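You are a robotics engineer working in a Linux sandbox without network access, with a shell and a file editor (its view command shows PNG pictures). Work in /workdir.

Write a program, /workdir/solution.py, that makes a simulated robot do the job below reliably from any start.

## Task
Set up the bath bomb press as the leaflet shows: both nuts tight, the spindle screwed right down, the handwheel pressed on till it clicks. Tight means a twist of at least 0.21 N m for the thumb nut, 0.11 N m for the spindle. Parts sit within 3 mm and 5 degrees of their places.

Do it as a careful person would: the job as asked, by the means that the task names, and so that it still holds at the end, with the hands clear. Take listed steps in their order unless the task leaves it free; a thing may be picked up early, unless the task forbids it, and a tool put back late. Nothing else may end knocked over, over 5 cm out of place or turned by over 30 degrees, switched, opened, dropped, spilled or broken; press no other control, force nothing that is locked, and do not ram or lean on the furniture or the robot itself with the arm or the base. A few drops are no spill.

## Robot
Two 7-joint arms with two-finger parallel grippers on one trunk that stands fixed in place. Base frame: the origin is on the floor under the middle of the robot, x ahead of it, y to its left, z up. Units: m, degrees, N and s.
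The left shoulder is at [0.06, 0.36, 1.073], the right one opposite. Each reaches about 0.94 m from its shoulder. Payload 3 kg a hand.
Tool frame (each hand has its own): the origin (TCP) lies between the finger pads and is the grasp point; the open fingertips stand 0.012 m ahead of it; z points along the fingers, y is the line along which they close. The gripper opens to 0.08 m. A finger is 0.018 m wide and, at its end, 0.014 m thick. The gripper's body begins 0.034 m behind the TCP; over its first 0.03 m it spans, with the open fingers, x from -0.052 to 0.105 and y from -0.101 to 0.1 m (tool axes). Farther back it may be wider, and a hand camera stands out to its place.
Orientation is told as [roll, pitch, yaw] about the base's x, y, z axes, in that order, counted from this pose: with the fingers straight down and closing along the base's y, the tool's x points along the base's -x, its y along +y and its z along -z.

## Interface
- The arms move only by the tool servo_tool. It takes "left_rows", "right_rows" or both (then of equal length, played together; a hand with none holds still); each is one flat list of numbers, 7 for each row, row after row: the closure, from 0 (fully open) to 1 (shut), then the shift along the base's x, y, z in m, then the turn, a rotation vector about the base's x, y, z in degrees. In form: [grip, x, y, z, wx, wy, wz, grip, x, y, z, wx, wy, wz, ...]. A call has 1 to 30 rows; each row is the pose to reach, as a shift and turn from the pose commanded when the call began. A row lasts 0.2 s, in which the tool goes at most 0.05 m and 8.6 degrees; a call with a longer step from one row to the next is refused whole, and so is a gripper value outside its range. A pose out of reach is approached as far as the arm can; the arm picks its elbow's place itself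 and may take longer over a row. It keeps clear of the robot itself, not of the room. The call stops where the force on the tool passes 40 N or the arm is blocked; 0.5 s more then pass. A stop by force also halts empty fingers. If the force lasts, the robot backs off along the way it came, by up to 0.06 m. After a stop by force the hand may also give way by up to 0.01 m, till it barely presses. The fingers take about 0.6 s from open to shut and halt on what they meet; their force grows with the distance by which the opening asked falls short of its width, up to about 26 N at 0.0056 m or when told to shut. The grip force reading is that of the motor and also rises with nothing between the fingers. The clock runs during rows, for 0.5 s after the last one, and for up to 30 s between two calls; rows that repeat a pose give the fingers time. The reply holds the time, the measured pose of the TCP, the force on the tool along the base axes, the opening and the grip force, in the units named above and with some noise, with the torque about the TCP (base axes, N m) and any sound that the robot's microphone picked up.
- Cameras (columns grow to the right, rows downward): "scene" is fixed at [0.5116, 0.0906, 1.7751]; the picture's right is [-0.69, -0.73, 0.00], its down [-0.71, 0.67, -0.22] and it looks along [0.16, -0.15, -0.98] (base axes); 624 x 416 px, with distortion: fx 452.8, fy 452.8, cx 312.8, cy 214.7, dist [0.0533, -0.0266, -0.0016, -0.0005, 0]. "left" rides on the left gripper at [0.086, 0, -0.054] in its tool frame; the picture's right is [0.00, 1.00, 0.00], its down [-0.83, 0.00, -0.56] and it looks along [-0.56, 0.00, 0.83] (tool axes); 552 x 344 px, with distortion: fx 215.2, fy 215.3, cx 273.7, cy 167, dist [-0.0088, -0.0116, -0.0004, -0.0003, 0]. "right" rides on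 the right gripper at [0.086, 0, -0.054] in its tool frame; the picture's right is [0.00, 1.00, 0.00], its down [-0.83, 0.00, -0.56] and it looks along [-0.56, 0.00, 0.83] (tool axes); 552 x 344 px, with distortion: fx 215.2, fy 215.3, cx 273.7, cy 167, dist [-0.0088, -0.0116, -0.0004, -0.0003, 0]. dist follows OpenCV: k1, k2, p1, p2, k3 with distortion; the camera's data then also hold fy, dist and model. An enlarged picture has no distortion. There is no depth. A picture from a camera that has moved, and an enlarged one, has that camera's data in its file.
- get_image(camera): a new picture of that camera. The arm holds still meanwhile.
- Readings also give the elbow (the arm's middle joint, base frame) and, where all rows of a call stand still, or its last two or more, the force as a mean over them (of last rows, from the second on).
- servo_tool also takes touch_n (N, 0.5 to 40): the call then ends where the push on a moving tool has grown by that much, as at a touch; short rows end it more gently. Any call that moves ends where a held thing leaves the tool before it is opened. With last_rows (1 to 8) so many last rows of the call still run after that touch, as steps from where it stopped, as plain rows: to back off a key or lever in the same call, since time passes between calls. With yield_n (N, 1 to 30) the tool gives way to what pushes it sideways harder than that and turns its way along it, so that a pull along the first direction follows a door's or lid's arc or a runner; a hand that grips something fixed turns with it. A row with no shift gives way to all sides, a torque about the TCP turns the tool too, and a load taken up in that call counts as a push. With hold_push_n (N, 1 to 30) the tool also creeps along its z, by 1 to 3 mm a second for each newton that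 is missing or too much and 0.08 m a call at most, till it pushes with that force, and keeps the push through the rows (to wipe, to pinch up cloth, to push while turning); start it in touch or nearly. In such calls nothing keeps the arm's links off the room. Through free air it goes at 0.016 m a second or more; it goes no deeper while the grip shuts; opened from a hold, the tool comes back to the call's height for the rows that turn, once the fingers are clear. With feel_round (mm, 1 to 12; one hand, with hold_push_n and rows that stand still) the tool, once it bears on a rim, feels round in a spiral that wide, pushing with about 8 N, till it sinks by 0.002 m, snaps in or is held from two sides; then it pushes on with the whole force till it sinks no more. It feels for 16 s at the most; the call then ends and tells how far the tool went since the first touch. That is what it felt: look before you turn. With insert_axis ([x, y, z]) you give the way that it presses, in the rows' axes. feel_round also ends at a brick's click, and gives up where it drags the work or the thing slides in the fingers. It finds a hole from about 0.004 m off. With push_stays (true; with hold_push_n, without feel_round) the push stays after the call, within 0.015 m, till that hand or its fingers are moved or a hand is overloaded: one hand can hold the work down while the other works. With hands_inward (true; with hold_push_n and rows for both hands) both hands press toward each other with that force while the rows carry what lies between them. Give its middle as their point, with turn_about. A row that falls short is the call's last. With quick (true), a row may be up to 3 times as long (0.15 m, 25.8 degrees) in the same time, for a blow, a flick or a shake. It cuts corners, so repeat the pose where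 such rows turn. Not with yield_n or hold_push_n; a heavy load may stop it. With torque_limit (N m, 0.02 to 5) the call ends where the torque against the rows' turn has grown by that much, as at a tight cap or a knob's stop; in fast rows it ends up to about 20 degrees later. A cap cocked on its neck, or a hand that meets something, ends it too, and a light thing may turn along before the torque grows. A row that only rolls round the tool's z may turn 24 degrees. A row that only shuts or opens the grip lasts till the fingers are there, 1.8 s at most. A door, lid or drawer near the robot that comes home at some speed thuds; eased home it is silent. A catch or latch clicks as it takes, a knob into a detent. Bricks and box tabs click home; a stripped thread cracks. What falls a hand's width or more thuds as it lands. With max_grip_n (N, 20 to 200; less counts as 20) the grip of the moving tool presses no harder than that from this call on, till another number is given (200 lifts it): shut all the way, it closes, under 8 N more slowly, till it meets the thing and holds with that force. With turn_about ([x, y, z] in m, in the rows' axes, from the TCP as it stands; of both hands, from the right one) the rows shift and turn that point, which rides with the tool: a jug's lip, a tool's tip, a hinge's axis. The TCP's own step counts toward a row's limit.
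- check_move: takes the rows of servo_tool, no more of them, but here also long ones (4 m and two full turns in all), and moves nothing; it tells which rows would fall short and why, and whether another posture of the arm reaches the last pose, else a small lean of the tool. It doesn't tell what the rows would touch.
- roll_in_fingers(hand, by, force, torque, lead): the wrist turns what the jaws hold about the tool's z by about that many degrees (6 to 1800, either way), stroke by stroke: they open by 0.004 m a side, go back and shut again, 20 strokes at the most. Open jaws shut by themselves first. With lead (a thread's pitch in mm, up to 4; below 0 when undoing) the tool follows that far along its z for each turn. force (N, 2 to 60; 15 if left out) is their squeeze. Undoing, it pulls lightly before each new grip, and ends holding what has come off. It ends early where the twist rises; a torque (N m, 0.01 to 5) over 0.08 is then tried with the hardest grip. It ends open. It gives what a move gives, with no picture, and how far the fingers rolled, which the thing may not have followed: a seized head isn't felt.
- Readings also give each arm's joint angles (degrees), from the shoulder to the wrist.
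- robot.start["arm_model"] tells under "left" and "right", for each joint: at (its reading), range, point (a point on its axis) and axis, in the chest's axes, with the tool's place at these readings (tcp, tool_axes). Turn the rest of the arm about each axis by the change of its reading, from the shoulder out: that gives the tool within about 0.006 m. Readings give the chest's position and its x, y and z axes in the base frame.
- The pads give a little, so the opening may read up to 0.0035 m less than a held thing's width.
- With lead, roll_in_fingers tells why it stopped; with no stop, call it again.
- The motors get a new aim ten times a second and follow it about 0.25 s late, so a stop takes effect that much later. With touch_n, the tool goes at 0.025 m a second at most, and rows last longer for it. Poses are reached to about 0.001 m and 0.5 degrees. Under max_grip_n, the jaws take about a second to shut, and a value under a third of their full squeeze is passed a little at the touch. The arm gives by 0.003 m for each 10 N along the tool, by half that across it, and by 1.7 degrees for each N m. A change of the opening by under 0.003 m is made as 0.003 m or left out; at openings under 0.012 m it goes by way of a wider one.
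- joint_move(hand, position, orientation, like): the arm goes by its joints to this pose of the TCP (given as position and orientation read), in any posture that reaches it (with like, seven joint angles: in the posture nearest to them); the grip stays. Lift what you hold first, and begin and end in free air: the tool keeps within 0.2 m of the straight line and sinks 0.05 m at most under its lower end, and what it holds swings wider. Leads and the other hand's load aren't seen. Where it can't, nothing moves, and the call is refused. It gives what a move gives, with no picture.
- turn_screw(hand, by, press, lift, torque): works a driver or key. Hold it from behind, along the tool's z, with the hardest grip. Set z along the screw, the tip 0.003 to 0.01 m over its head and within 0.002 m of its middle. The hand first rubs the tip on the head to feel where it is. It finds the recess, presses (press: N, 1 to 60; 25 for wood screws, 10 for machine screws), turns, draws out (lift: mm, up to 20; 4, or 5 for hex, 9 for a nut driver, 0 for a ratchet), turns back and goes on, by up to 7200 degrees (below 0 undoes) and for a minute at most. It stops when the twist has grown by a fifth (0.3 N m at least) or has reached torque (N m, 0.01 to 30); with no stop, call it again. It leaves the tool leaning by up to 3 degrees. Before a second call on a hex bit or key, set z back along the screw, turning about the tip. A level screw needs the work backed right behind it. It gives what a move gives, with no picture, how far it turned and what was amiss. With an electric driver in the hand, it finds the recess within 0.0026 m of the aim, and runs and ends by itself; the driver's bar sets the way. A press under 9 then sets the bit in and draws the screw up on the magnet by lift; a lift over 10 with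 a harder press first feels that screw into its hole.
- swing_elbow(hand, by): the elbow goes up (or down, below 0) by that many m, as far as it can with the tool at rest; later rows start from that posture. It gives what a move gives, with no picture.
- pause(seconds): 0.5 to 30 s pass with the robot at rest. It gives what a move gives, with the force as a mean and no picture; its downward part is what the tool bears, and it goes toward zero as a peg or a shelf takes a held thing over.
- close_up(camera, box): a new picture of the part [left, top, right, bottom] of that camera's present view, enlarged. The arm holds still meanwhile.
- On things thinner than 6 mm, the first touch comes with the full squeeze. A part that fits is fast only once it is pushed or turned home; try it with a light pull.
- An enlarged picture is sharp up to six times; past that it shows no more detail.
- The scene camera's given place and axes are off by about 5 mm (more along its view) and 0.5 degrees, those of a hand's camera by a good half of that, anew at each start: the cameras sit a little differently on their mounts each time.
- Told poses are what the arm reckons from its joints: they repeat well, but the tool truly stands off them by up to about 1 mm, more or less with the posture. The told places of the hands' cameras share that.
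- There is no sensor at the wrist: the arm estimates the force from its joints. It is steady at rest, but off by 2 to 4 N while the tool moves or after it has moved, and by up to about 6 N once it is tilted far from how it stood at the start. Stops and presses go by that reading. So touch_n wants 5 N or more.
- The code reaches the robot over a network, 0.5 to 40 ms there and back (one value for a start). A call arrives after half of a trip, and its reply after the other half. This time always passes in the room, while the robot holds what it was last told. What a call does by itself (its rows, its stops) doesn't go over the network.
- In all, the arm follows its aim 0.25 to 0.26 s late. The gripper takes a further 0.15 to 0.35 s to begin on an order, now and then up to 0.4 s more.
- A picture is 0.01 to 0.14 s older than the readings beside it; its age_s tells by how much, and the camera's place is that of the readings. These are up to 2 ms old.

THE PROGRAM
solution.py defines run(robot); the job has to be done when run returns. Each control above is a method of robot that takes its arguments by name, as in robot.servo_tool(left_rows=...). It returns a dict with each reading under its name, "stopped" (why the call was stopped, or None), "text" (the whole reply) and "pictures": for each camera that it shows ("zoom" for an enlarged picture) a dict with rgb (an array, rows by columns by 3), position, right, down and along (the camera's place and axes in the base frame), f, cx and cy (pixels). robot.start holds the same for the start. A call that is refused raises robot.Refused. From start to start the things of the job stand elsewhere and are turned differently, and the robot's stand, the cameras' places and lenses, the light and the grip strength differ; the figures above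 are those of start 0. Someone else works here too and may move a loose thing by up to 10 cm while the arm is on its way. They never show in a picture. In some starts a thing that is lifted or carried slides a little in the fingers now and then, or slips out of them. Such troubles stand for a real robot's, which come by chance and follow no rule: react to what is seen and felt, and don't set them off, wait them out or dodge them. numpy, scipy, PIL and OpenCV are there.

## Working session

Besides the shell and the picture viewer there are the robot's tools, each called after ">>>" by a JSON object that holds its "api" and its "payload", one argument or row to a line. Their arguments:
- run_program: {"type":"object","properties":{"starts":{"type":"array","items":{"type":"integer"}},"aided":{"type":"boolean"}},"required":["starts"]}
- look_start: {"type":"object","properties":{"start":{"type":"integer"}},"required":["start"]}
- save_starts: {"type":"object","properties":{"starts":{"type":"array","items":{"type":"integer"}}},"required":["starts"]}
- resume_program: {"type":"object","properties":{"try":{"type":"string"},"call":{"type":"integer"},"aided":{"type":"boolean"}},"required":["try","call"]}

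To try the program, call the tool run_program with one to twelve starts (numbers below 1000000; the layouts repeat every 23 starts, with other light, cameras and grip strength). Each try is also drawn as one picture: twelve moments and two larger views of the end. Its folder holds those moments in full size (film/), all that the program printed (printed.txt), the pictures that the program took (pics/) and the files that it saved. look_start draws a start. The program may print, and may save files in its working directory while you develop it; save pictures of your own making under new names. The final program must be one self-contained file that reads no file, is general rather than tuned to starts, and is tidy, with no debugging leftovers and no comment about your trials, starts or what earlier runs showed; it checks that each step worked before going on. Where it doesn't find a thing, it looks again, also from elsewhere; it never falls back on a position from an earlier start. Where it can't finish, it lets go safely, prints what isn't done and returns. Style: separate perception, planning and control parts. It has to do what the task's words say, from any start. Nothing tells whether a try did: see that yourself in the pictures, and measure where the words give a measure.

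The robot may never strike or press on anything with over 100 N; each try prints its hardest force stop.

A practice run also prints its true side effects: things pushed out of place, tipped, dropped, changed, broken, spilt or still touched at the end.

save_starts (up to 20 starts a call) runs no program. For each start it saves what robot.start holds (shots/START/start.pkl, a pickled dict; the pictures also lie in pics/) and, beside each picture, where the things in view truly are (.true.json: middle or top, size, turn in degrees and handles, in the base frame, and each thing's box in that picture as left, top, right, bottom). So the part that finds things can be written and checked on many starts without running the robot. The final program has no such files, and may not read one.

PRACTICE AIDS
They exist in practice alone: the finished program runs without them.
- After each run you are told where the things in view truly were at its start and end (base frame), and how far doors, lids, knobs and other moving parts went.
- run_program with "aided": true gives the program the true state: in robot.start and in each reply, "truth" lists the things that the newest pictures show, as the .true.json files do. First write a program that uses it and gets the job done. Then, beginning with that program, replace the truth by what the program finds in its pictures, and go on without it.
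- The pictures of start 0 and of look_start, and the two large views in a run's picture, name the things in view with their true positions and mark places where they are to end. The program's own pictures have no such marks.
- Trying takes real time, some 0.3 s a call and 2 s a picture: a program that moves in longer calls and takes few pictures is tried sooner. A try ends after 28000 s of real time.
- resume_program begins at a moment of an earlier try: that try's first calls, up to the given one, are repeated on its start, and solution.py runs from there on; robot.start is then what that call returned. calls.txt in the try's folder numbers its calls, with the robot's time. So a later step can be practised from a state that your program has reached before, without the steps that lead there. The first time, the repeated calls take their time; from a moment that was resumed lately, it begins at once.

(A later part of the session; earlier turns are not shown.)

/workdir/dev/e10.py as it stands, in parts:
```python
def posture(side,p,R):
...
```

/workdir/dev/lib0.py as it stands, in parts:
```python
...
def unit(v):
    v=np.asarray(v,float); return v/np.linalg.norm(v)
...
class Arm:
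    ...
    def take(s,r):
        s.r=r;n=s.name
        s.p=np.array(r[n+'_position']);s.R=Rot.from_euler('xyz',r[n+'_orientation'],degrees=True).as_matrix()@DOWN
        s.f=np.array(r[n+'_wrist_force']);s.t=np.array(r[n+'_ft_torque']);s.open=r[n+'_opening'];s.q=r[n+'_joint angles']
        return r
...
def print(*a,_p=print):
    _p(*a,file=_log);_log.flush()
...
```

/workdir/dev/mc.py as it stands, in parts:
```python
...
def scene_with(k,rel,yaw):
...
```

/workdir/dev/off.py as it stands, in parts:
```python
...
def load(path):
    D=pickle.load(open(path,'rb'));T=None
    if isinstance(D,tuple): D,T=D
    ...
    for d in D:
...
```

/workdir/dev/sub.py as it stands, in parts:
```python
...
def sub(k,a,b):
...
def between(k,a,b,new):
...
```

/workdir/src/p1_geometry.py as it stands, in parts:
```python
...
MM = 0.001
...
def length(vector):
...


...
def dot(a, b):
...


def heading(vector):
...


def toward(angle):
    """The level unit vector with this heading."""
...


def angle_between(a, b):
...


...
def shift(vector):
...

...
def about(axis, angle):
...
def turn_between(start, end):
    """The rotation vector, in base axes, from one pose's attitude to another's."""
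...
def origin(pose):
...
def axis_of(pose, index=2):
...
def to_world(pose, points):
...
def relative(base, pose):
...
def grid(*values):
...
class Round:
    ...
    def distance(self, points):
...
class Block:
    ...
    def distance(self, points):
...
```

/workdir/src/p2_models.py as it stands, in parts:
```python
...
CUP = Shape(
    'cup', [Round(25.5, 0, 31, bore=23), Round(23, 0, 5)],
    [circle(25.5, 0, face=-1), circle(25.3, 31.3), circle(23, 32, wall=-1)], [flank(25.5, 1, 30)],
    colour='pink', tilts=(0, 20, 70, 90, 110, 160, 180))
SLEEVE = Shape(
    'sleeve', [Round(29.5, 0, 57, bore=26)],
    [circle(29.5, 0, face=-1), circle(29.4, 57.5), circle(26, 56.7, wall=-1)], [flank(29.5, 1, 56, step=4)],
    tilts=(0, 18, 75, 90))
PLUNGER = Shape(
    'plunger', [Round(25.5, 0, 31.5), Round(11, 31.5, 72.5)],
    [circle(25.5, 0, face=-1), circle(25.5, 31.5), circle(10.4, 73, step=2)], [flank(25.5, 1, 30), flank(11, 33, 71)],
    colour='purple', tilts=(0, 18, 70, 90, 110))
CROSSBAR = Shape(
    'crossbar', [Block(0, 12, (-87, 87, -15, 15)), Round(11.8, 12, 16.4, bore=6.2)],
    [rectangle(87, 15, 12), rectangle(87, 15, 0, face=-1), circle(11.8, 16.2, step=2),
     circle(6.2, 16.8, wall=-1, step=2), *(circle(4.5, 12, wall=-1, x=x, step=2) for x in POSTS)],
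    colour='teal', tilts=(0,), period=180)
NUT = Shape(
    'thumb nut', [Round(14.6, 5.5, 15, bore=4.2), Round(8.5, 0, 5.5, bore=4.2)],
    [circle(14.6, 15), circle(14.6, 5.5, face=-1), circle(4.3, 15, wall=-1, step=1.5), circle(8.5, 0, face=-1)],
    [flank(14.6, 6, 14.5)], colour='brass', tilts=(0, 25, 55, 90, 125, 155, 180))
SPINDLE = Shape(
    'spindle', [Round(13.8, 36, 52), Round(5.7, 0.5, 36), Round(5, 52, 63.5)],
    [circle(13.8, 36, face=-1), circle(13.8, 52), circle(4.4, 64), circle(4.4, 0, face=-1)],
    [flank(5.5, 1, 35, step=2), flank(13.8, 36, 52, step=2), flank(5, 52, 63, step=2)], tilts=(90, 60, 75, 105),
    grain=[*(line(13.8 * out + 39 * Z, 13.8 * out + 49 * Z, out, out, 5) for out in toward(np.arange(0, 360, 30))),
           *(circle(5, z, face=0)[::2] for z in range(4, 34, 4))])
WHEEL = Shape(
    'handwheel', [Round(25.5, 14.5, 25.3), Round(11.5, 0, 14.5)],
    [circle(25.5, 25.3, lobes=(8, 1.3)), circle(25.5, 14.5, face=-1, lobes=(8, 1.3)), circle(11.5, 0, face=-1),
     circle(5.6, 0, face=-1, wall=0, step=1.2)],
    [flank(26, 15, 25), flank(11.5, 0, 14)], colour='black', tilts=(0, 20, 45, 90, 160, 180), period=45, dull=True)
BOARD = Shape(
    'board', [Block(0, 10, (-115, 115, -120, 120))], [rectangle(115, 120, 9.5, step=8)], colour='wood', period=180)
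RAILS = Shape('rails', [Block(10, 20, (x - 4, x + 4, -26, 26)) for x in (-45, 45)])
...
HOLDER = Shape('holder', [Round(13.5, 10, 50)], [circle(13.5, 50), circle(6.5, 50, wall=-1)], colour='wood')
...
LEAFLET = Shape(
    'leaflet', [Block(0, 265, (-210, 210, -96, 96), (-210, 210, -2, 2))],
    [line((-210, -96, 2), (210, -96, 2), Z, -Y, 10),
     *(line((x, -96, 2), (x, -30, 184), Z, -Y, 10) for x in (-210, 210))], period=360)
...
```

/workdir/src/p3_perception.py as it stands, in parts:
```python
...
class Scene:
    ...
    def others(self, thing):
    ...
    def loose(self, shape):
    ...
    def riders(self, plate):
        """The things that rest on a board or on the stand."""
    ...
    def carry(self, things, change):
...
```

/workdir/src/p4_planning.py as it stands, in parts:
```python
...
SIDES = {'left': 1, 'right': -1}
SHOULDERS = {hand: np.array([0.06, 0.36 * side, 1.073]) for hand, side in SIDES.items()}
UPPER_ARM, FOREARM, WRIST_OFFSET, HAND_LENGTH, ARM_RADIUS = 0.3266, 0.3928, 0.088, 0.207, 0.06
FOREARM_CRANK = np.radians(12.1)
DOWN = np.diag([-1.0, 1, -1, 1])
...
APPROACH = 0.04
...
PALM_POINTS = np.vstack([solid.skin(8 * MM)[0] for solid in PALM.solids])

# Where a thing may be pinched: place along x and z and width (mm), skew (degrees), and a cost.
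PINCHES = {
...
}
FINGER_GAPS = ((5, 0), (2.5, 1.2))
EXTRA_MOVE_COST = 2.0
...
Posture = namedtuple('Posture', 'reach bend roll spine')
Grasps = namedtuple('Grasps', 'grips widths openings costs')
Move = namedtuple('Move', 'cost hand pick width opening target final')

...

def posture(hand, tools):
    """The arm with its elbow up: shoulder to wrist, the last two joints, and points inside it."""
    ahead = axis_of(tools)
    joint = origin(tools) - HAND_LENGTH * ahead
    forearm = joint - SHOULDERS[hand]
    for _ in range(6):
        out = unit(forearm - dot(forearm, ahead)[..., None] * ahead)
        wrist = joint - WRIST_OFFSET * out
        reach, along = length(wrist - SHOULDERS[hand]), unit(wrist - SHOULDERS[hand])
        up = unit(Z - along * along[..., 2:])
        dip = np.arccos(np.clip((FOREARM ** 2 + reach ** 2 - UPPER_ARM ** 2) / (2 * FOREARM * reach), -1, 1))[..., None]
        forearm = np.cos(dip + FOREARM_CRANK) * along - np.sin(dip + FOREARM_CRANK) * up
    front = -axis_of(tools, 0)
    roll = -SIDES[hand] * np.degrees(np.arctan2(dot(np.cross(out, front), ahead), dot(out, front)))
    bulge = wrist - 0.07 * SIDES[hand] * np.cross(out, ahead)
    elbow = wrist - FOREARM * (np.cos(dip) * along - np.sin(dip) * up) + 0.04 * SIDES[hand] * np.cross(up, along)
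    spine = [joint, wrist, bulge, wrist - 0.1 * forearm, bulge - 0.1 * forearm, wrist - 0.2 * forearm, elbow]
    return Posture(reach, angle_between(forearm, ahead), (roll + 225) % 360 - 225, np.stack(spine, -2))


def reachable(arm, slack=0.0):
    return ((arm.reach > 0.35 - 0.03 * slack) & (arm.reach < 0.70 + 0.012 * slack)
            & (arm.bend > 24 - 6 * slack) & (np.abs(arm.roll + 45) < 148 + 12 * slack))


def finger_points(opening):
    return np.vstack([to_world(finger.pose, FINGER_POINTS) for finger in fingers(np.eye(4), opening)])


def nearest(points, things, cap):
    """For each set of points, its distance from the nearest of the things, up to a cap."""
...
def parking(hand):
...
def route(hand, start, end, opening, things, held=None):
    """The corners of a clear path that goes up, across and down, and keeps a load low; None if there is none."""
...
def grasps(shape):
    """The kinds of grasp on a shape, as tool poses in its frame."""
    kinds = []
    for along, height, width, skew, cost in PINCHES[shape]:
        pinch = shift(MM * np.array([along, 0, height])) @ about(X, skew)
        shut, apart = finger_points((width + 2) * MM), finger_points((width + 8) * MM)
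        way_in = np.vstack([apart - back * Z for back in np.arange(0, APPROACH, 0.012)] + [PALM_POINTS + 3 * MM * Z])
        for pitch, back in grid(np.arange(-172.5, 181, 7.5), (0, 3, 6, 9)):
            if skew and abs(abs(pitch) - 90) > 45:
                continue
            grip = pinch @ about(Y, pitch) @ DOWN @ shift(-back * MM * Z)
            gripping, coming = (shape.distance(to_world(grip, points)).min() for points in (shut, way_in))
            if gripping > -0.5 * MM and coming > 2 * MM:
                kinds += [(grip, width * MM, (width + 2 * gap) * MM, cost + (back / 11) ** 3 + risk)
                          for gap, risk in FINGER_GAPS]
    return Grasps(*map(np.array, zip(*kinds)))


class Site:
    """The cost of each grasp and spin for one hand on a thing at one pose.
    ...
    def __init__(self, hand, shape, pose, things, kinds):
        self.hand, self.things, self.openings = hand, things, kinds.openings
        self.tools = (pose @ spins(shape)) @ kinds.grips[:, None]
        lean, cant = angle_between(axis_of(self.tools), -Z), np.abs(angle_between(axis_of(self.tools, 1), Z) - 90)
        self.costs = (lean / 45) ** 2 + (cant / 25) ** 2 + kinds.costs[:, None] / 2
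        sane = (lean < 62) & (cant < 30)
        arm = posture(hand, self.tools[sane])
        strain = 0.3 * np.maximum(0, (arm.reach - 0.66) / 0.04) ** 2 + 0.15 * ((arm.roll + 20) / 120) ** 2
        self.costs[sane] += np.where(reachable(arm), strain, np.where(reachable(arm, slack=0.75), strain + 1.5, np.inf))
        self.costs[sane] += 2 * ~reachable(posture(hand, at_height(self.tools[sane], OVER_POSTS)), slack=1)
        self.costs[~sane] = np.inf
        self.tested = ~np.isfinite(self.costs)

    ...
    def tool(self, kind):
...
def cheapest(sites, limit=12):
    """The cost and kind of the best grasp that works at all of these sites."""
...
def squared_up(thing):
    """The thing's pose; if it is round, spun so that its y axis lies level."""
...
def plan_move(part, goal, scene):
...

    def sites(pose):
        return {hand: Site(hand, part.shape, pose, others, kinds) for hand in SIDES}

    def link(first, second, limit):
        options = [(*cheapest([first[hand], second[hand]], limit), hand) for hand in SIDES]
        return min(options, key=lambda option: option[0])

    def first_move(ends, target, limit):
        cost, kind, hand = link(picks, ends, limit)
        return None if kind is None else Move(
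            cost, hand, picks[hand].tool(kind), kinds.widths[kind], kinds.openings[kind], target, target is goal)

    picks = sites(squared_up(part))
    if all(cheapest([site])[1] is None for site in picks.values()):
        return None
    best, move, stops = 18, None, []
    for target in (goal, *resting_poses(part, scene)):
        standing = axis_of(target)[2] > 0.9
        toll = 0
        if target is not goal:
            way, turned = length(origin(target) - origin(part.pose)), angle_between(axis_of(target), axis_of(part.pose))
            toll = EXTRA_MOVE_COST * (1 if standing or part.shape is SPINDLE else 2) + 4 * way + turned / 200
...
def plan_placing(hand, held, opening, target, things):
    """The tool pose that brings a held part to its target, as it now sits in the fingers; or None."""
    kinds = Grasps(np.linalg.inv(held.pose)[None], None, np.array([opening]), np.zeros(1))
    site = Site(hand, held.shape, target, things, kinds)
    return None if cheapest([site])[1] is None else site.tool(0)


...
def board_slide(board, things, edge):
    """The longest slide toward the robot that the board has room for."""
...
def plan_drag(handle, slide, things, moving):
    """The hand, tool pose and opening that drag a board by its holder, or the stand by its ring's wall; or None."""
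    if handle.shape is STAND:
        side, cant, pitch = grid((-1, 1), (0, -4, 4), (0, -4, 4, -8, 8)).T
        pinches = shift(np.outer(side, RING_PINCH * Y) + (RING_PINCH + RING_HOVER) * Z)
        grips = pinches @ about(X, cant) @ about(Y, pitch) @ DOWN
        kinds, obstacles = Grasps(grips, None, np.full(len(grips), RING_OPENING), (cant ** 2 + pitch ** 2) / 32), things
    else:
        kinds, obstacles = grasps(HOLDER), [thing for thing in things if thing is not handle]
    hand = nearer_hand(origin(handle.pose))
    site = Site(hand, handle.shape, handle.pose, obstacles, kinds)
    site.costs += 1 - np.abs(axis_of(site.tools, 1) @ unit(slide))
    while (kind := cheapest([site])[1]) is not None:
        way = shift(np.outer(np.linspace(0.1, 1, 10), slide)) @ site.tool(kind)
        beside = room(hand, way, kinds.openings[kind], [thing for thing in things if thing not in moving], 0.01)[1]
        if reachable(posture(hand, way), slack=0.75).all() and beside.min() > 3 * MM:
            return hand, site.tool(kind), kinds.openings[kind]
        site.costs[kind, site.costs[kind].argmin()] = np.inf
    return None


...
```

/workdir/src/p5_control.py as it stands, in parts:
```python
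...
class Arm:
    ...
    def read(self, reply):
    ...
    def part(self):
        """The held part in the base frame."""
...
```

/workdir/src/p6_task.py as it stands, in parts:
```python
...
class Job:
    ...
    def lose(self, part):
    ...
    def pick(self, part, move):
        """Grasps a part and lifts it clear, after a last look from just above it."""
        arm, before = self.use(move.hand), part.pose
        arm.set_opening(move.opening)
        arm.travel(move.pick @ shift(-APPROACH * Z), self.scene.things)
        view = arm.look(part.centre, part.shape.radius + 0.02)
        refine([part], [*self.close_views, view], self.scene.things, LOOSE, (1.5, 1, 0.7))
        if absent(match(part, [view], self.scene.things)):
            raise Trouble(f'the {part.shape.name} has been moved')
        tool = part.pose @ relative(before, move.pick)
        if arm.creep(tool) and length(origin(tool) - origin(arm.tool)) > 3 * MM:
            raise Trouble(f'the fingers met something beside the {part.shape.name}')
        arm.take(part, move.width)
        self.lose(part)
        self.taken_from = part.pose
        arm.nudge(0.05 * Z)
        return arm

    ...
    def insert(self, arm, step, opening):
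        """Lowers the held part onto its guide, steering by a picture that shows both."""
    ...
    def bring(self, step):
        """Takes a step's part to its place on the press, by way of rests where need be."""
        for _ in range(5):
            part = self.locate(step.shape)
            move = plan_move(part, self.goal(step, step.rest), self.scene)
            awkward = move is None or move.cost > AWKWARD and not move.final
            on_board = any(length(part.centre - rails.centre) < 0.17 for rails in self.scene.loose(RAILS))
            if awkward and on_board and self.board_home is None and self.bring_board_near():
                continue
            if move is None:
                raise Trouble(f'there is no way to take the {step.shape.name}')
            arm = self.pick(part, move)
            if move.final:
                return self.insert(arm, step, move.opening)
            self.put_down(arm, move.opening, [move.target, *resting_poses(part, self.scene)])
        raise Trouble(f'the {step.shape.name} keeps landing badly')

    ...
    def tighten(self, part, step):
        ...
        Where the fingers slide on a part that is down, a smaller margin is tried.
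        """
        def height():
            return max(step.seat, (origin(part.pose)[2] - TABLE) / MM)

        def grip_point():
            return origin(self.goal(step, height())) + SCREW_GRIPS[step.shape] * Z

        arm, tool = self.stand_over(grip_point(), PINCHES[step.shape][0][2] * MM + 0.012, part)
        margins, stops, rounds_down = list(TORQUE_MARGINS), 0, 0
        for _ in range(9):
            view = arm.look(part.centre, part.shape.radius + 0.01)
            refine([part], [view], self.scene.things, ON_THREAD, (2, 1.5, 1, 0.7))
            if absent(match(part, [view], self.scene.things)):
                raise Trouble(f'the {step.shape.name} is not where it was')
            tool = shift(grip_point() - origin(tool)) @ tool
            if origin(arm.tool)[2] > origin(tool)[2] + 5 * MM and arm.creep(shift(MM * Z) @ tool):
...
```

View /tmp/m.png

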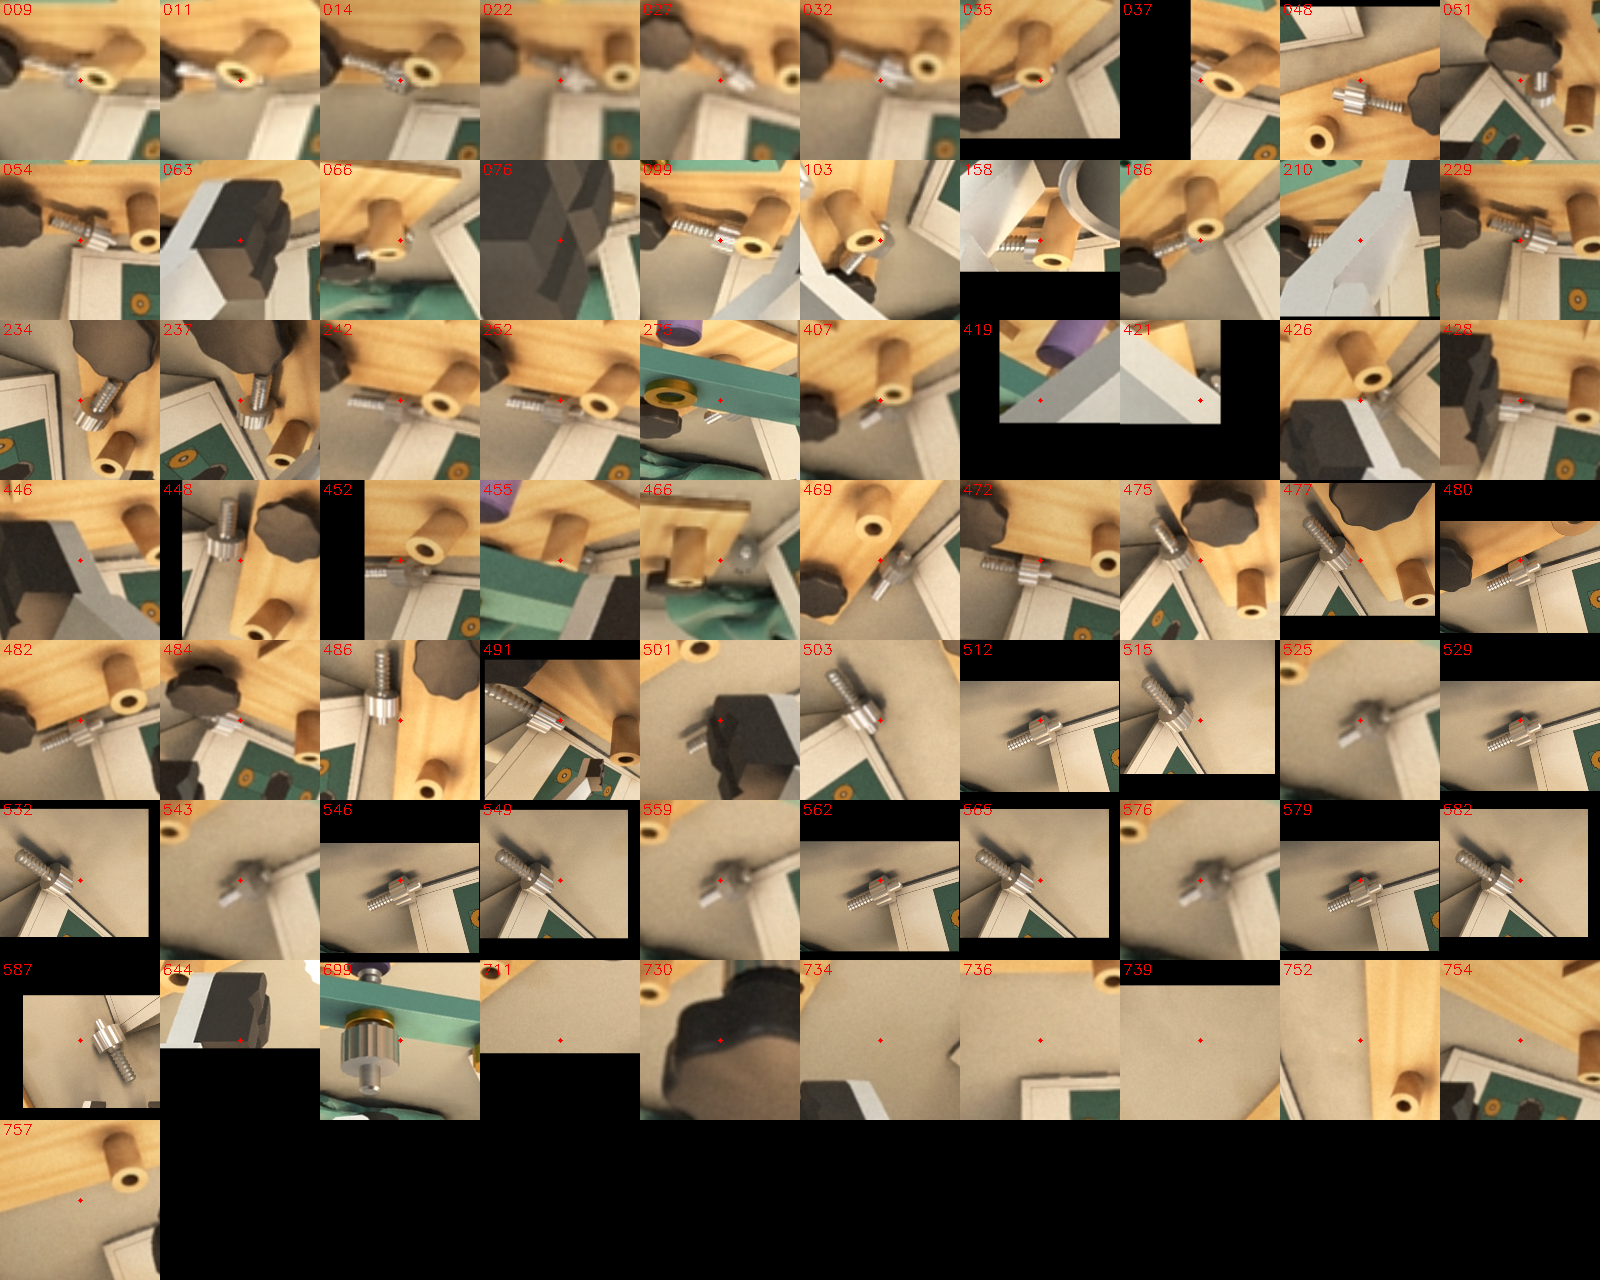

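```bash
cd /workdir && cp -r src /tmp/src_before8 && python3 - <<'E'
import sys; sys.path.insert(0,'dev'); from sub import *
between(4,"# Where a thing may be pinched","FINGER_GAPS",'''# Where a thing may be pinched: the height on its axis and its width there (mm), and a cost.
# skew: how the jaws lie to the axis; twist: by how much they turn the thing as they shut.
Pinch = namedtuple('Pinch', 'height width cost skew twist along', defaults=(0, 0, 0, 0))
PINCHES = {
    CUP: [Pinch(22, 51)],
    SLEEVE: [Pinch(46, 59)],
    PLUNGER: [Pinch(60, 22), Pinch(20, 51, 0.5)],
    CROSSBAR: [Pinch(11, 30), Pinch(11, 30, 1, along=-25), Pinch(11, 30, 1, along=25)],
    NUT: [Pinch(13.5, 29.2), Pinch(2, 29.2, 1.5), Pinch(7.5, 15, 2, skew=90)],
    SPINDLE: [Pinch(44, 27.6), Pinch(25, 11, 0.3), Pinch(16, 11, 0.6), Pinch(7, 11, 1.2), Pinch(32, 64, 1, skew=90),
              *(pinch for side in (-1, 1) for pinch in (
                  Pinch(44, 31.5, 1, skew=22 * side), Pinch(32, 64.5, 2.5, skew=76 * side),
                  Pinch(18, 11, 1.2, twist=20 * side), Pinch(7, 11, 1.6, twist=14 * side),
                  Pinch(7, 11, 2, twist=28 * side), Pinch(8, 11, 3, twist=42 * side)))],
    WHEEL: [Pinch(21, 53.6), Pinch(15, 53.6, 1.5), Pinch(12.7, 25.3, 2, skew=90)],
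    HOLDER: [Pinch(42, 27)],
}
''')
sub(4,"Grasps = namedtuple('Grasps', 'grips widths openings costs')","Grasps = namedtuple('Grasps', 'grips openings costs holds widths', defaults=(None, None))")
sub(4,"'cost hand pick width opening target final'","'cost hand pick twist width opening target final'")
between(4,'''    """The kinds of grasp on a shape, as tool poses in its frame."""''',"    return Grasps(*map",'''    """The kinds of grasp on a shape, as tool poses in its frame: grips before the jaws shut, and holds after."""
    kinds = []
    for height, width, cost, skew, twist, along in PINCHES[shape]:
        pinch = shift(MM * np.array([along, 0, height])) @ about(X, [skew + twist, skew])
        span = (width + PAD_WIDTH * abs(np.sin(np.radians(twist)))) / np.cos(np.radians(twist))
        shut, apart = finger_points((span + 2) * MM), finger_points((span + 8) * MM)
        way_in = np.vstack([apart - back * Z for back in np.arange(0, APPROACH, 0.012)] + [PALM_POINTS + 3 * MM * Z])
        for pitch, back in grid(np.arange(-172.5, 181, 7.5), (0, 3, 6, 9)):
            if (skew or twist) and abs(abs(pitch) - 90) > 45:
                continue
            grip, hold = pinch @ about(Y, pitch) @ DOWN @ shift(-back * MM * Z)
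            gripping, coming = (shape.distance(to_world(grip, points)).min() for points in (shut, way_in))
            if gripping > -0.5 * MM and coming > 2 * MM:
                kinds += [(grip, (span + 2 * gap) * MM, cost + (back / 11) ** 3 + risk, hold, width * MM)
                          for gap, risk in FINGER_GAPS]
''')
sub(4,"FINGER_GAPS = ((5, 0), (2.5, 1.2))","PAD_WIDTH, FINGER_GAPS = 18, ((5, 0), (2.5, 1.2))")
between(4,'''    def sites(pose):''',"    def link(",'''    def sites(pose, grips=kinds.holds):
        askew = np.abs(axis_of(grips, 1)[:, 2]) > 0.1
        usable = Grasps(grips, kinds.openings, np.where(askew & (pose is goal), np.inf, kinds.costs))
        return {hand: Site(hand, part.shape, pose, others, usable) for hand in SIDES}

''')
between(4,'''        return None if kind is None else Move(''',"    if all(cheapest([site])",'''        if kind is None:
            return None
        pick, twist = picks[hand].tool(kind), relative(kinds.holds[kind], kinds.grips[kind])
        return Move(cost, hand, pick, twist, kinds.widths[kind], kinds.openings[kind], target, target is goal)

    picks = sites(squared_up(part), kinds.grips)
''')
sub(4,"Grasps(grips, None, np.full(","Grasps(grips, np.full(")
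sub(4,"Grasps(np.linalg.inv(held.pose)[None], None, np.array","Grasps(np.linalg.inv(held.pose)[None], np.array")
sub(4,"0.70 + 0.012 * slack","0.70 + 0.019 * slack")
sub(4,"""        self.costs[sane] += np.where(reachable(arm), strain, np.where(reachable(arm, slack=0.75), strain + 1.5, np.inf))
""","""        strain += 1.5 * ~reachable(arm) + 150 * np.maximum(0, arm.reach - 0.709)
        self.costs[sane] += np.where(reachable(arm, slack=0.85), strain, np.inf)
""")
sub(4,"""        out = unit(forearm - dot(forearm, ahead)[..., None] * ahead)
""","""        out = forearm - dot(forearm, ahead)[..., None] * ahead
        # A nearly straight wrist stays as it was and doesn't flip over.
        out = unit(out + 2 * np.maximum(0, 0.3 - length(out))[..., None] * (Z - ahead[..., 2:] * ahead))
""")
sub(6,"""        arm.take(part, move.width)
        self.lose(part)
        self.taken_from = part.pose
""","""        arm.take(part, move.width)
        arm.held.pose = move.twist @ arm.held.pose
        self.lose(part)
        self.taken_from = arm.part.pose
""")
sub(6,"PINCHES[step.shape][0][2] * MM","PINCHES[step.shape][0].width * MM")
sub(6,"""            on_board = any(length(part.centre - rails.centre) < 0.17 for rails in self.scene.loose(RAILS))
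            if awkward and on_board and""","""            by_board = any(length(part.centre - rails.centre) < 0.22 for rails in self.scene.loose(RAILS))
            if awkward and by_board and""")
E
cat dev/sub.py; sed -n '/^def plan_move/,/best, move, stops/p' src/p4_planning.py; sed -n '15,42p' src/p4_planning.py
python3 - <<'E'
exec(open('/workdir/dev/off.py').read())
t=time.time();k=grasps(SPINDLE);print(len(k.grips),time.time()-t)
import collections
tw=np.round([length(turn_between(a,b)) for a,b in zip(k.grips,k.holds)])
print(collections.Counter(zip(k.widths.round(4).tolist(),tw.tolist())))
E
```

```text
P={k:__import__('glob').glob('/workdir/src/p%d_*.py'%k)[0] for k in range(1,7)}; P['h']='/workdir/dev/harness.py'
def sub(k,a,b):
    f=P[k]; s=open(f).read(); assert s.count(a)==1,(f,a,s.count(a)); open(f,'w').write(s.replace(a,b))
def between(k,a,b,new):
    f=P[k]; s=open(f).read(); assert s.count(a)==1,(f,a,s.count(a)); i=s.index(a); j=s.index(b,i+1) if b else len(s); open(f,'w').write(s[:i]+new+s[j:])
def plan_move(part, goal, scene):
    """The next move that brings a part toward its goal, directly or by way of rests, or else into the open; or None."""
    kinds, others = grasps(part.shape), scene.others(part)

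    def sites(pose, grips=kinds.holds):
        askew = np.abs(axis_of(grips, 1)[:, 2]) > 0.1
        usable = Grasps(grips, kinds.openings, np.where(askew & (pose is goal), np.inf, kinds.costs))
        return {hand: Site(hand, part.shape, pose, others, usable) for hand in SIDES}

    def link(first, second, limit):
        options = [(*cheapest([first[hand], second[hand]], limit), hand) for hand in SIDES]
        return min(options, key=lambda option: option[0])

    def first_move(ends, target, limit):
        cost, kind, hand = link(picks, ends, limit)
        if kind is None:
            return None
        pick, twist = picks[hand].tool(kind), relative(kinds.holds[kind], kinds.grips[kind])
        return Move(cost, hand, pick, twist, kinds.widths[kind], kinds.openings[kind], target, target is goal)

    picks = sites(squared_up(part), kinds.grips)
    if all(cheapest([site])[1] is None for site in picks.values()):
        return None
    best, move, stops = 18, None, []
FINGER_POINTS = np.vstack([solid.skin(4 * MM)[0] for solid in FINGER.solids])
PALM_POINTS = np.vstack([solid.skin(8 * MM)[0] for solid in PALM.solids])

# Where a thing may be pinched: the height on its axis and its width there (mm), and a cost.
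# skew: how the jaws lie to the axis; twist: by how much they turn the thing as they shut.
Pinch = namedtuple('Pinch', 'height width cost skew twist along', defaults=(0, 0, 0, 0))
PINCHES = {
    CUP: [Pinch(22, 51)],
    SLEEVE: [Pinch(46, 59)],
    PLUNGER: [Pinch(60, 22), Pinch(20, 51, 0.5)],
    CROSSBAR: [Pinch(11, 30), Pinch(11, 30, 1, along=-25), Pinch(11, 30, 1, along=25)],
    NUT: [Pinch(13.5, 29.2), Pinch(2, 29.2, 1.5), Pinch(7.5, 15, 2, skew=90)],
    SPINDLE: [Pinch(44, 27.6), Pinch(25, 11, 0.3), Pinch(16, 11, 0.6), Pinch(7, 11, 1.2), Pinch(32, 64, 1, skew=90),
              *(pinch for side in (-1, 1) for pinch in (
                  Pinch(44, 31.5, 1, skew=22 * side), Pinch(32, 64.5, 2.5, skew=76 * side),
                  Pinch(18, 11, 1.2, twist=20 * side), Pinch(7, 11, 1.6, twist=14 * side),
                  Pinch(7, 11, 2, twist=28 * side), Pinch(8, 11, 3, twist=42 * side)))],
    WHEEL: [Pinch(21, 53.6), Pinch(15, 53.6, 1.5), Pinch(12.7, 25.3, 2, skew=90)],
    HOLDER: [Pinch(42, 27)],
}
PAD_WIDTH, FINGER_GAPS = 18, ((5, 0), (2.5, 1.2))
EXTRA_MOVE_COST = 2.0
EDGE_ROOM, POST_BERTH, HEIGHT_STEP = 0.16, 0.055, 0.03

Posture = namedtuple('Posture', 'reach bend roll spine')
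Grasps = namedtuple('Grasps', 'grips openings costs holds widths', defaults=(None, None))
Move = namedtuple('Move', 'cost hand pick twist width opening target final')

2894 2.1589367389678955
Counter({(0.011, 0.0): 584, (0.0315, 0.0): 416, (0.0645, 0.0): 416, (0.011, 14.0): 364, (0.011, 28.0): 320, (0.0276, 0.0): 298, (0.064, 0.0): 208, (0.011, 42.0): 152, (0.011, 20.0): 136})
```

```bash
cd /workdir && cat > dev/mc2.py <<'E'
import sys; A=sys.argv[1:]; sys.argv=sys.argv[:1]
exec(open('/workdir/dev/mc.py').read())
def pickcost(sc,sp):
    kinds=grasps(SPINDLE); best=(np.inf,'')
    for hand in SIDES:
        s=Site(hand,SPINDLE,squared_up(sp),sc.others(sp),kinds); c,k=cheapest([s],9)
        if k is not None and c<best[0]:
            t=s.tool(k); p=posture(hand,t); r=route(hand,parking(hand),t@shift(-APPROACH*Z),kinds.openings[k],sc.things) is not None
            best=(c,'%s%.1f w%.1f tw%.0f l%.0f r%.3f b%.0f roll%.0f%s'%(hand[0],c,kinds.widths[k]*1e3,length(turn_between(kinds.grips[k],kinds.holds[k])),angle_between(axis_of(t),-Z),p.reach,p.bend,p.roll,'' if r else ' NOROUTE'))
    return best
def far(n,seed):
    rng=np.random.default_rng(seed)
    while n:
        k=rng.choice(sorted(fs)); rel=(rng.uniform(0.045,0.10)*toward(rng.uniform(-65,85))[:2]).round(3); yaw=round(rng.uniform(-180,180))
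        sc,sp=scene_with(k,rel,yaw)
        if sc and length((sp.centre-SHOULDERS['right'])[:2])<0.89: n-=1; yield k,rel,yaw,sc,sp
def dragged(sc):
    h=sc.loose(HOLDER)[0]; b=min(sc.loose(BOARD),key=lambda b:length(b.centre-h.centre))
    s=board_slide(b,sc.things,sc.edge); mv=[b,*sc.riders(b)]
    if length(s)>0.01 and plan_drag(h,s,sc.things,mv): sc.carry(mv,shift(s)); return 'drag'
    return 'nodrag'
if A:
  for k,rel,yaw,sc,sp in far(int(A[0]),int(A[1])):
    d=length((sp.centre-SHOULDERS['right'])[:2]); rad=(yaw-heading(sp.centre-SHOULDERS['right'])+180)%360-180
    lf=nearest(to_world(sp.pose,SPINDLE.skin),sc.loose(LEAFLET),0.1)
    c,txt=pickcost(sc,sp); out=txt or 'none'
    if c>3: out+=' | '+dragged(sc); c,txt=pickcost(sc,sp); out+=' | '+(txt or 'none')
    print('ok  ' if np.isfinite(c) and 'NOR' not in txt else 'FAIL',k,rel,yaw,'d %.3f rad %.0f leaf %.3f'%(d,rad,lf),out,flush=True)
E
(timeout 550 python3 dev/mc2.py 120 1 > /tmp/mc1.txt 2>&1 &) ; timeout 550 python3 dev/mc2.py 120 2 > /tmp/mc2.txt 2>&1; sleep 5; cat /tmp/mc[12].txt | grep -c ^ok; cat /tmp/mc[12].txt | grep -v ^ok | sort -t d -k2
```

```text
217
FAIL 10 [0.01  0.098] -165 d 0.848 rad -174 leaf 0.041 none | drag | none
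FAIL 4 [0.066 0.033] 122 d 0.862 rad 110 leaf 0.014 none | drag | none
FAIL 6 [0.064 0.051] -121 d 0.865 rad -133 leaf 0.000 none | drag | none
FAIL 4 [0.066 0.073] -58 d 0.871 rad -72 leaf 0.018 none | drag | none
FAIL 14 [ 0.085 -0.001] -80 d 0.874 rad -89 leaf 0.009 none | drag | none
FAIL 4 [0.082 0.024] -80 d 0.876 rad -91 leaf 0.003 none | drag | none
FAIL 1 [0.056 0.045] -58 d 0.881 rad -77 leaf 0.010 none | drag | none
FAIL 14 [ 0.094 -0.003] -85 d 0.882 rad -94 leaf 0.002 none | drag | none
FAIL 5 [0.07 0.07] 119 d 0.883 rad 101 leaf 0.030 none | drag | none
FAIL 5 [0.079 0.041] -78 d 0.884 rad -94 leaf 0.026 none | drag | none
FAIL 5 [0.08  0.046] 112 d 0.886 rad 96 leaf 0.026 none | drag | none
FAIL 8 [0.059 0.073] -65 d 0.887 rad -86 leaf 0.064 none | drag | none
FAIL 10 [0.061 0.013] -86 d 0.890 rad -89 leaf 0.002 none | drag | none
```

```bash
cd /workdir && python3 - <<'E'
import pickle
s=pickle.load(open('shots/0/start.pkl','rb'))
m=s['arm_model']
for h in ('left','right'):
    J=m[h]; J=J['joints'] if isinstance(J,dict) and 'joints' in J else J
    print(h,[j['range'] for j in J] if isinstance(J,list) else J)
E
cat runs/03[5-9]*/log.txt | grep -E "ELBOW|JM" | python3 -c "
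import sys,re,numpy as np
J=np.array([[float(x) for x in re.findall(r'\[([^\]]*)\]',l)[-1].split(',')] for l in sys.stdin]); print(len(J),J.min(0),J.max(0))"; cat /tmp/mc[12].txt | grep ^ok | grep -E "d 0.8[78]" | sort -t d -k2 | head -50
```

```text
left {'at': [26.49, -1.21, 9.06, 128.85, 0.25, 52.36, 35.38], 'range': [[-164.0, 164.0], [-99.0, 99.0], [-164.0, 164.0], [6.0, 174.0], [-164.0, 164.0], [-33.0, 179.0], [-209.0, 119.0]], 'point': [[0.06, 0.36, 0.0], [0.06, 0.36, 0.0], [0.054, 0.363, 0.3159], [0.1211, 0.315, 0.3177], [0.4098, 0.1095, 0.1484], [0.4098, 0.1095, 0.1484], [0.4815, 0.0585, 0.0414]], 'axis': [[0.0, 0.0, -1.0], [0.446, 0.8951, 0.0], [0.019, -0.0094, -0.9998], [0.5813, 0.8137, 0.0033], [-0.6454, 0.4585, 0.6109], [0.5791, 0.8152, -0.0001], [0.0003, -0.0001, 1.0]], 'slides': [False, False, False, False, False, False, False], 'tcp': [0.4815, 0.0585, -0.0586], 'tool_axes': [[-1.0, 0.0002, 0.0003], [0.0002, 1.0, 0.0001], [-0.0003, 0.0001, -1.0]]}
right {'at': [0.01, -29.72, 0.94, 152.95, 0.68, 56.79, 0.54], 'range': [[-164.0, 164.0], [-99.0, 99.0], [-164.0, 164.0], [6.0, 174.0], [-164.0, 164.0], [-33.0, 179.0], [-209.0, 119.0]], 'point': [[0.06, -0.36, 0.0], [0.06, -0.36, 0.0], [-0.0967, -0.36, 0.2744], [-0.025, -0.3587, 0.3153], [0.3413, -0.3546, 0.1739], [0.3413, -0.3546, 0.1739], [0.4293, -0.3537, 0.0668]], 'axis': [[0.0, 0.0, 1.0], [-0.0001, 1.0, 0.0], [-0.4958, -0.0001, 0.8684], [-0.0143, 0.9999, -0.0081], [0.8364, 0.0075, -0.5481], [-0.0078, 1.0, 0.0018], [-0.0004, 0.0018, -1.0]], 'slides': [False, False, False, False, False, False, False], 'tcp': [0.4293, -0.3535, -0.0332], 'tool_axes': [[-1.0, 0.0016, 0.0004], [0.0016, 1.0, 0.0018], [-0.0004, 0.0018, -1.0]]}
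92 [ -50.7  -87.9  -23.    59.2  -38.5   22.2 -180.8] [ 47.5  60.3  70.3 174.   80.   74.6  95.9]
ok   0 [ 0.089 -0.018] 160 d 0.870 rad 155 leaf 0.090 none | drag | r2.7 w27.6 tw0 l30 r0.707 b30 roll-134
ok   4 [0.064 0.074] 75 d 0.870 rad 61 leaf 0.026 none | drag | r4.3 w11.0 tw28 l45 r0.702 b27 roll91
ok   14 [0.077 0.029] -123 d 0.871 rad -134 leaf 0.014 none | drag | r4.5 w64.5 tw0 l40 r0.710 b26 roll-110
ok   2 [0.084 0.031] -147 d 0.871 rad -158 leaf 0.015 none | drag | r3.1 w27.6 tw0 l23 r0.712 b36 roll-29
ok   5 [0.072 0.02 ] 177 d 0.871 rad 162 leaf 0.018 none | drag | r3.1 w27.6 tw0 l38 r0.700 b22 roll-126
ok   1 [0.042 0.053] -161 d 0.871 rad 179 leaf 0.018 none | drag | r3.2 w31.5 tw0 l52 r0.700 b27 roll93
ok   14 [ 0.088 -0.042] 77 d 0.871 rad 71 leaf 0.005 none | drag | r4.6 w11.0 tw28 l40 r0.710 b34 roll95
ok   8 [ 0.083 -0.055] -88 d 0.872 rad -101 leaf 0.100 r5.3 w64.0 tw0 l30 r0.712 b27 roll-160 | drag | r3.4 w64.0 tw0 l35 r0.707 b19 roll-154
ok   9 [ 0.085 -0.043] -121 d 0.872 rad -127 leaf 0.040 none | drag | r3.8 w31.5 tw0 l45 r0.706 b26 roll95
ok   10 [ 0.044 -0.008] -159 d 0.872 rad -161 leaf 0.007 r5.1 w31.5 tw0 l21 r0.715 b40 roll-0 | drag | r2.7 w31.5 tw0 l28 r0.699 b24 roll-181
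ok   11 [ 0.086 -0.023] -57 d 0.872 rad -65 leaf 0.055 r4.9 w64.5 tw0 l30 r0.712 b27 roll-201 | drag | r3.9 w11.0 tw28 l33 r0.709 b32 roll-114
ok   0 [ 0.09  -0.011] 171 d 0.872 rad 166 leaf 0.082 none | drag | r2.6 w27.6 tw0 l30 r0.703 b24 roll-151
ok   3 [0.037 0.085] -10 d 0.873 rad -16 leaf 0.029 none | drag | r4.9 w11.0 tw28 l22 r0.715 b45 roll-23
ok   8 [0.057 0.038] 156 d 0.873 rad 137 leaf 0.060 none | drag | r5.1 w64.5 tw0 l45 r0.712 b28 roll98
ok   10 [0.045 0.007] 170 d 0.873 rad 167 leaf 0.005 r5.3 w31.5 tw0 l21 r0.716 b40 roll-8 | drag | r2.7 w27.6 tw0 l38 r0.702 b19 roll-136
ok   5 [0.059 0.071] 58 d 0.873 rad 40 leaf 0.034 r5.6 w11.0 tw42 l19 r0.716 b42 roll-1 | drag | r3.3 w11.0 tw0 l45 r0.700 b28 roll82
ok   10 [ 0.046 -0.068] 121 d 0.874 rad 123 leaf 0.037 none | drag | r4.3 w31.5 tw0 l37 r0.711 b33 roll-110
ok   4 [ 0.089 -0.032] 160 d 0.874 rad 153 leaf 0.012 none | drag | r3.6 w27.6 tw0 l30 r0.706 b27 roll-134
ok   10 [ 0.047 -0.05 ] 168 d 0.874 rad 169 leaf 0.031 r4.4 w27.6 tw0 l23 r0.712 b36 roll-168 | drag | r2.5 w27.6 tw0 l30 r0.704 b25 roll-157
ok   5 [0.078 0.012] -92 d 0.875 rad -106 leaf 0.032 none | drag | r3.5 w64.0 tw0 l38 r0.708 b19 roll-138
ok   11 [ 0.087 -0.006] -109 d 0.875 rad -118 leaf 0.034 none | drag | r4.3 w64.5 tw0 l35 r0.708 b19 roll-150
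ok   3 [ 0.044 -0.013] 155 d 0.875 rad 155 leaf 0.021 r5.6 w31.5 tw0 l22 r0.715 b38 roll-176 | drag | r2.6 w27.6 tw0 l30 r0.707 b26 roll-139
ok   3 [0.042 0.065] -102 d 0.876 rad -107 leaf 0.044 r5.2 w64.5 tw0 l36 r0.711 b26 roll-150 | drag | r3.4 w64.0 tw0 l37 r0.708 b20 roll-138
ok   11 [0.075 0.059] 0 d 0.876 rad -13 leaf 0.028 none | drag | r3.6 w11.0 tw42 l48 r0.698 b25 roll85
ok   8 [0.05  0.066] -111 d 0.876 rad -132 leaf 0.075 none | drag | r5.9 w31.5 tw0 l45 r0.707 b22 roll97
ok   10 [0.045 0.043] -142 d 0.876 rad -147 leaf 0.013 none | drag | r3.1 w27.6 tw0 l45 r0.708 b28 roll97
ok   7 [0.078 0.015] 167 d 0.876 rad 155 leaf 0.045 none | drag | r2.9 w27.6 tw0 l37 r0.706 b24 roll-120
ok   9 [0.076 0.04 ] 68 d 0.876 rad 57 leaf 0.040 none | drag | r4.0 w11.0 tw20 l39 r0.709 b28 roll103
ok   12 [ 0.081 -0.025] 70 d 0.876 rad 59 leaf 0.027 none | drag | r4.3 w64.5 tw0 l38 r0.709 b20 roll-137
ok   1 [ 0.071 -0.022] -111 d 0.877 rad -125 leaf 0.001 none | drag | r6.9 w64.5 tw0 l45 r0.714 b19 roll-106
ok   9 [0.084 0.005] -78 d 0.877 rad -87 leaf 0.043 none | drag | r3.8 w64.0 tw0 l35 r0.711 b19 roll-187
ok   2 [0.093 0.025] 97 d 0.878 rad 87 leaf 0.022 r5.6 w64.5 tw0 l37 r0.711 b21 roll-138 | drag | r4.9 w64.5 tw0 l37 r0.711 b21 roll-138
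ok   7 [0.083 0.005] 143 d 0.879 rad 131 leaf 0.047 none | drag | r3.9 w31.5 tw0 l45 r0.709 b23 roll-99
ok   8 [ 0.076 -0.002] 150 d 0.879 rad 134 leaf 0.074 none | drag | r3.5 w31.5 tw0 l37 r0.708 b24 roll-123
ok   8 [0.065 0.038] -5 d 0.880 rad -24 leaf 0.051 none | drag | r3.1 w11.0 tw0 l30 r0.707 b26 roll-139
ok   9 [ 0.092 -0.032] -2 d 0.880 rad -8 leaf 0.023 r4.4 w11.0 tw14 l24 r0.708 b33 roll-194 | drag | r2.7 w11.0 tw28 l43 r0.699 b25 roll-90
ok   5 [0.071 0.057] 8 d 0.880 rad -9 leaf 0.016 r5.6 w11.0 tw0 l25 r0.715 b36 roll-176 | drag | r3.6 w11.0 tw14 l24 r0.708 b33 roll-193
ok   3 [ 0.049 -0.002] 155 d 0.880 rad 155 leaf 0.016 none | drag | r2.7 w27.6 tw0 l31 r0.708 b23 roll-142
ok   12 [0.074 0.031] -156 d 0.881 rad -170 leaf 0.004 none | drag | r3.9 w31.5 tw0 l45 r0.709 b27 roll97
ok   10 [ 0.056 -0.049] -81 d 0.883 rad -80 leaf 0.019 none | drag | r5.2 w64.5 tw0 l35 r0.714 b21 roll-172
ok   3 [ 0.051 -0.063] -110 d 0.884 rad -106 leaf 0.033 none | drag | r4.5 w64.0 tw0 l40 r0.714 b19 roll-136
ok   12 [0.077 0.029] 123 d 0.884 rad 109 leaf 0.016 none | drag | r6.9 w64.5 tw0 l37 r0.713 b19 roll-199
ok   5 [0.087 0.012] 127 d 0.884 rad 113 leaf 0.016 none | drag | r5.9 w64.5 tw0 l35 r0.714 b21 roll-197
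ok   5 [0.089 0.008] -82 d 0.885 rad -96 leaf 0.021 none | drag | r5.0 w64.0 tw0 l38 r0.715 b19 roll-165
ok   7 [ 0.092 -0.   ] -179 d 0.886 rad 170 leaf 0.059 none | drag | r3.3 w27.6 tw0 l38 r0.708 b19 roll-144
ok   12 [ 0.089 -0.008] -18 d 0.887 rad -30 leaf 0.029 none | drag | r3.5 w11.0 tw0 l30 r0.709 b29 roll-129
ok   10 [ 0.059 -0.067] 72 d 0.887 rad 74 leaf 0.028 none | drag | r5.9 w64.5 tw0 l37 r0.715 b20 roll-168
ok   8 [0.065 0.065] 37 d 0.889 rad 16 leaf 0.051 none | drag | r4.1 w11.0 tw14 l45 r0.706 b25 roll95
```

```bash
cd /workdir && python3 - <<'E'
import sys; sys.path.insert(0,'dev'); from sub import *
between(4,"def posture(hand, tools):","def finger_points",'''def posture(hand, tools):
    """The arm with its elbow up: shoulder to wrist, the last three joints, and points inside it."""
    ahead = axis_of(tools)
    joint = origin(tools) - HAND_LENGTH * ahead
    forearm = joint - SHOULDERS[hand]
    usual = unit(np.cross(ahead, np.cross(Z, forearm)))
    for _ in range(6):
        out = forearm - dot(forearm, ahead)[..., None] * ahead
        # A wrist that is nearly straight doesn't swivel round, but bends backward.
        out = unit(out + 4 * np.maximum(0, 0.3 - length(out))[..., None] * usual)
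        wrist = joint - WRIST_OFFSET * out
        reach, along = length(wrist - SHOULDERS[hand]), unit(wrist - SHOULDERS[hand])
        up = unit(Z - along * along[..., 2:])
        dip = np.arccos(np.clip((FOREARM ** 2 + reach ** 2 - UPPER_ARM ** 2) / (2 * FOREARM * reach), -1, 1))[..., None]
        forearm = np.cos(dip + FOREARM_CRANK) * along - np.sin(dip + FOREARM_CRANK) * up
    front = -axis_of(tools, 0)
    roll = -SIDES[hand] * np.degrees(np.arctan2(dot(np.cross(out, front), ahead), dot(out, front)))
    bulge = wrist - 0.07 * SIDES[hand] * np.cross(out, ahead)
    elbow = wrist - FOREARM * (np.cos(dip) * along - np.sin(dip) * up) + 0.04 * SIDES[hand] * np.cross(up, along)
    spine = np.stack([joint, wrist, bulge, wrist - 0.1 * forearm, bulge - 0.1 * forearm, wrist - 0.2 * forearm, elbow], -2)
    return Posture(reach, angle_between(out, usual), angle_between(forearm, ahead), (roll + 225) % 360 - 225, spine)


def reachable(arm, slack=0.0):
    steady = (arm.bend > 24 - 6 * slack) & (arm.swivel < 145) | (arm.swivel < 30 * slack)
    return (steady & (arm.reach > 0.35 - 0.03 * slack) & (arm.reach < 0.70 + 0.019 * slack)
            & (np.abs(arm.roll + 45) < 148 + 12 * slack))


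''')
sub(4,"    spine = np.stack([joint, wrist, bulge, wrist - 0.1 * forearm, bulge - 0.1 * forearm, wrist - 0.2 * forearm, elbow], -2)","    spine = np.stack([joint, bulge, bulge - 0.1 * forearm, *(wrist - s * forearm for s in (0, 0.1, 0.2)), elbow], -2)")
sub(4,"'reach bend roll spine'","'reach swivel bend roll spine'")
E
(timeout 570 python3 dev/mc2.py 100 1 > /tmp/mc1.txt 2>&1 &) ; timeout 570 python3 dev/mc2.py 100 2 > /tmp/mc2.txt 2>&1; sleep 5; cat /tmp/mc[12].txt | grep -c ^ok; cat /tmp/mc[12].txt | grep -v ^ok | sort -t d -k2
```

```text
184
FAIL 10 [0.01  0.098] -165 d 0.848 rad -174 leaf 0.041 none | drag | none
FAIL 4 [0.066 0.033] 122 d 0.862 rad 110 leaf 0.014 none | drag | none
FAIL 6 [0.064 0.051] -121 d 0.865 rad -133 leaf 0.000 none | drag | none
FAIL 4 [0.066 0.073] -58 d 0.871 rad -72 leaf 0.018 none | drag | none
FAIL 4 [0.082 0.024] -80 d 0.876 rad -91 leaf 0.003 none | drag | none
FAIL 14 [ 0.094 -0.003] -85 d 0.882 rad -94 leaf 0.002 none | drag | none
FAIL 5 [0.07 0.07] 119 d 0.883 rad 101 leaf 0.030 none | drag | none
FAIL 5 [0.079 0.041] -78 d 0.884 rad -94 leaf 0.026 none | drag | none
FAIL 5 [0.08  0.046] 112 d 0.886 rad 96 leaf 0.026 none | drag | none
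FAIL 8 [0.059 0.073] -65 d 0.887 rad -86 leaf 0.064 none | drag | none
```

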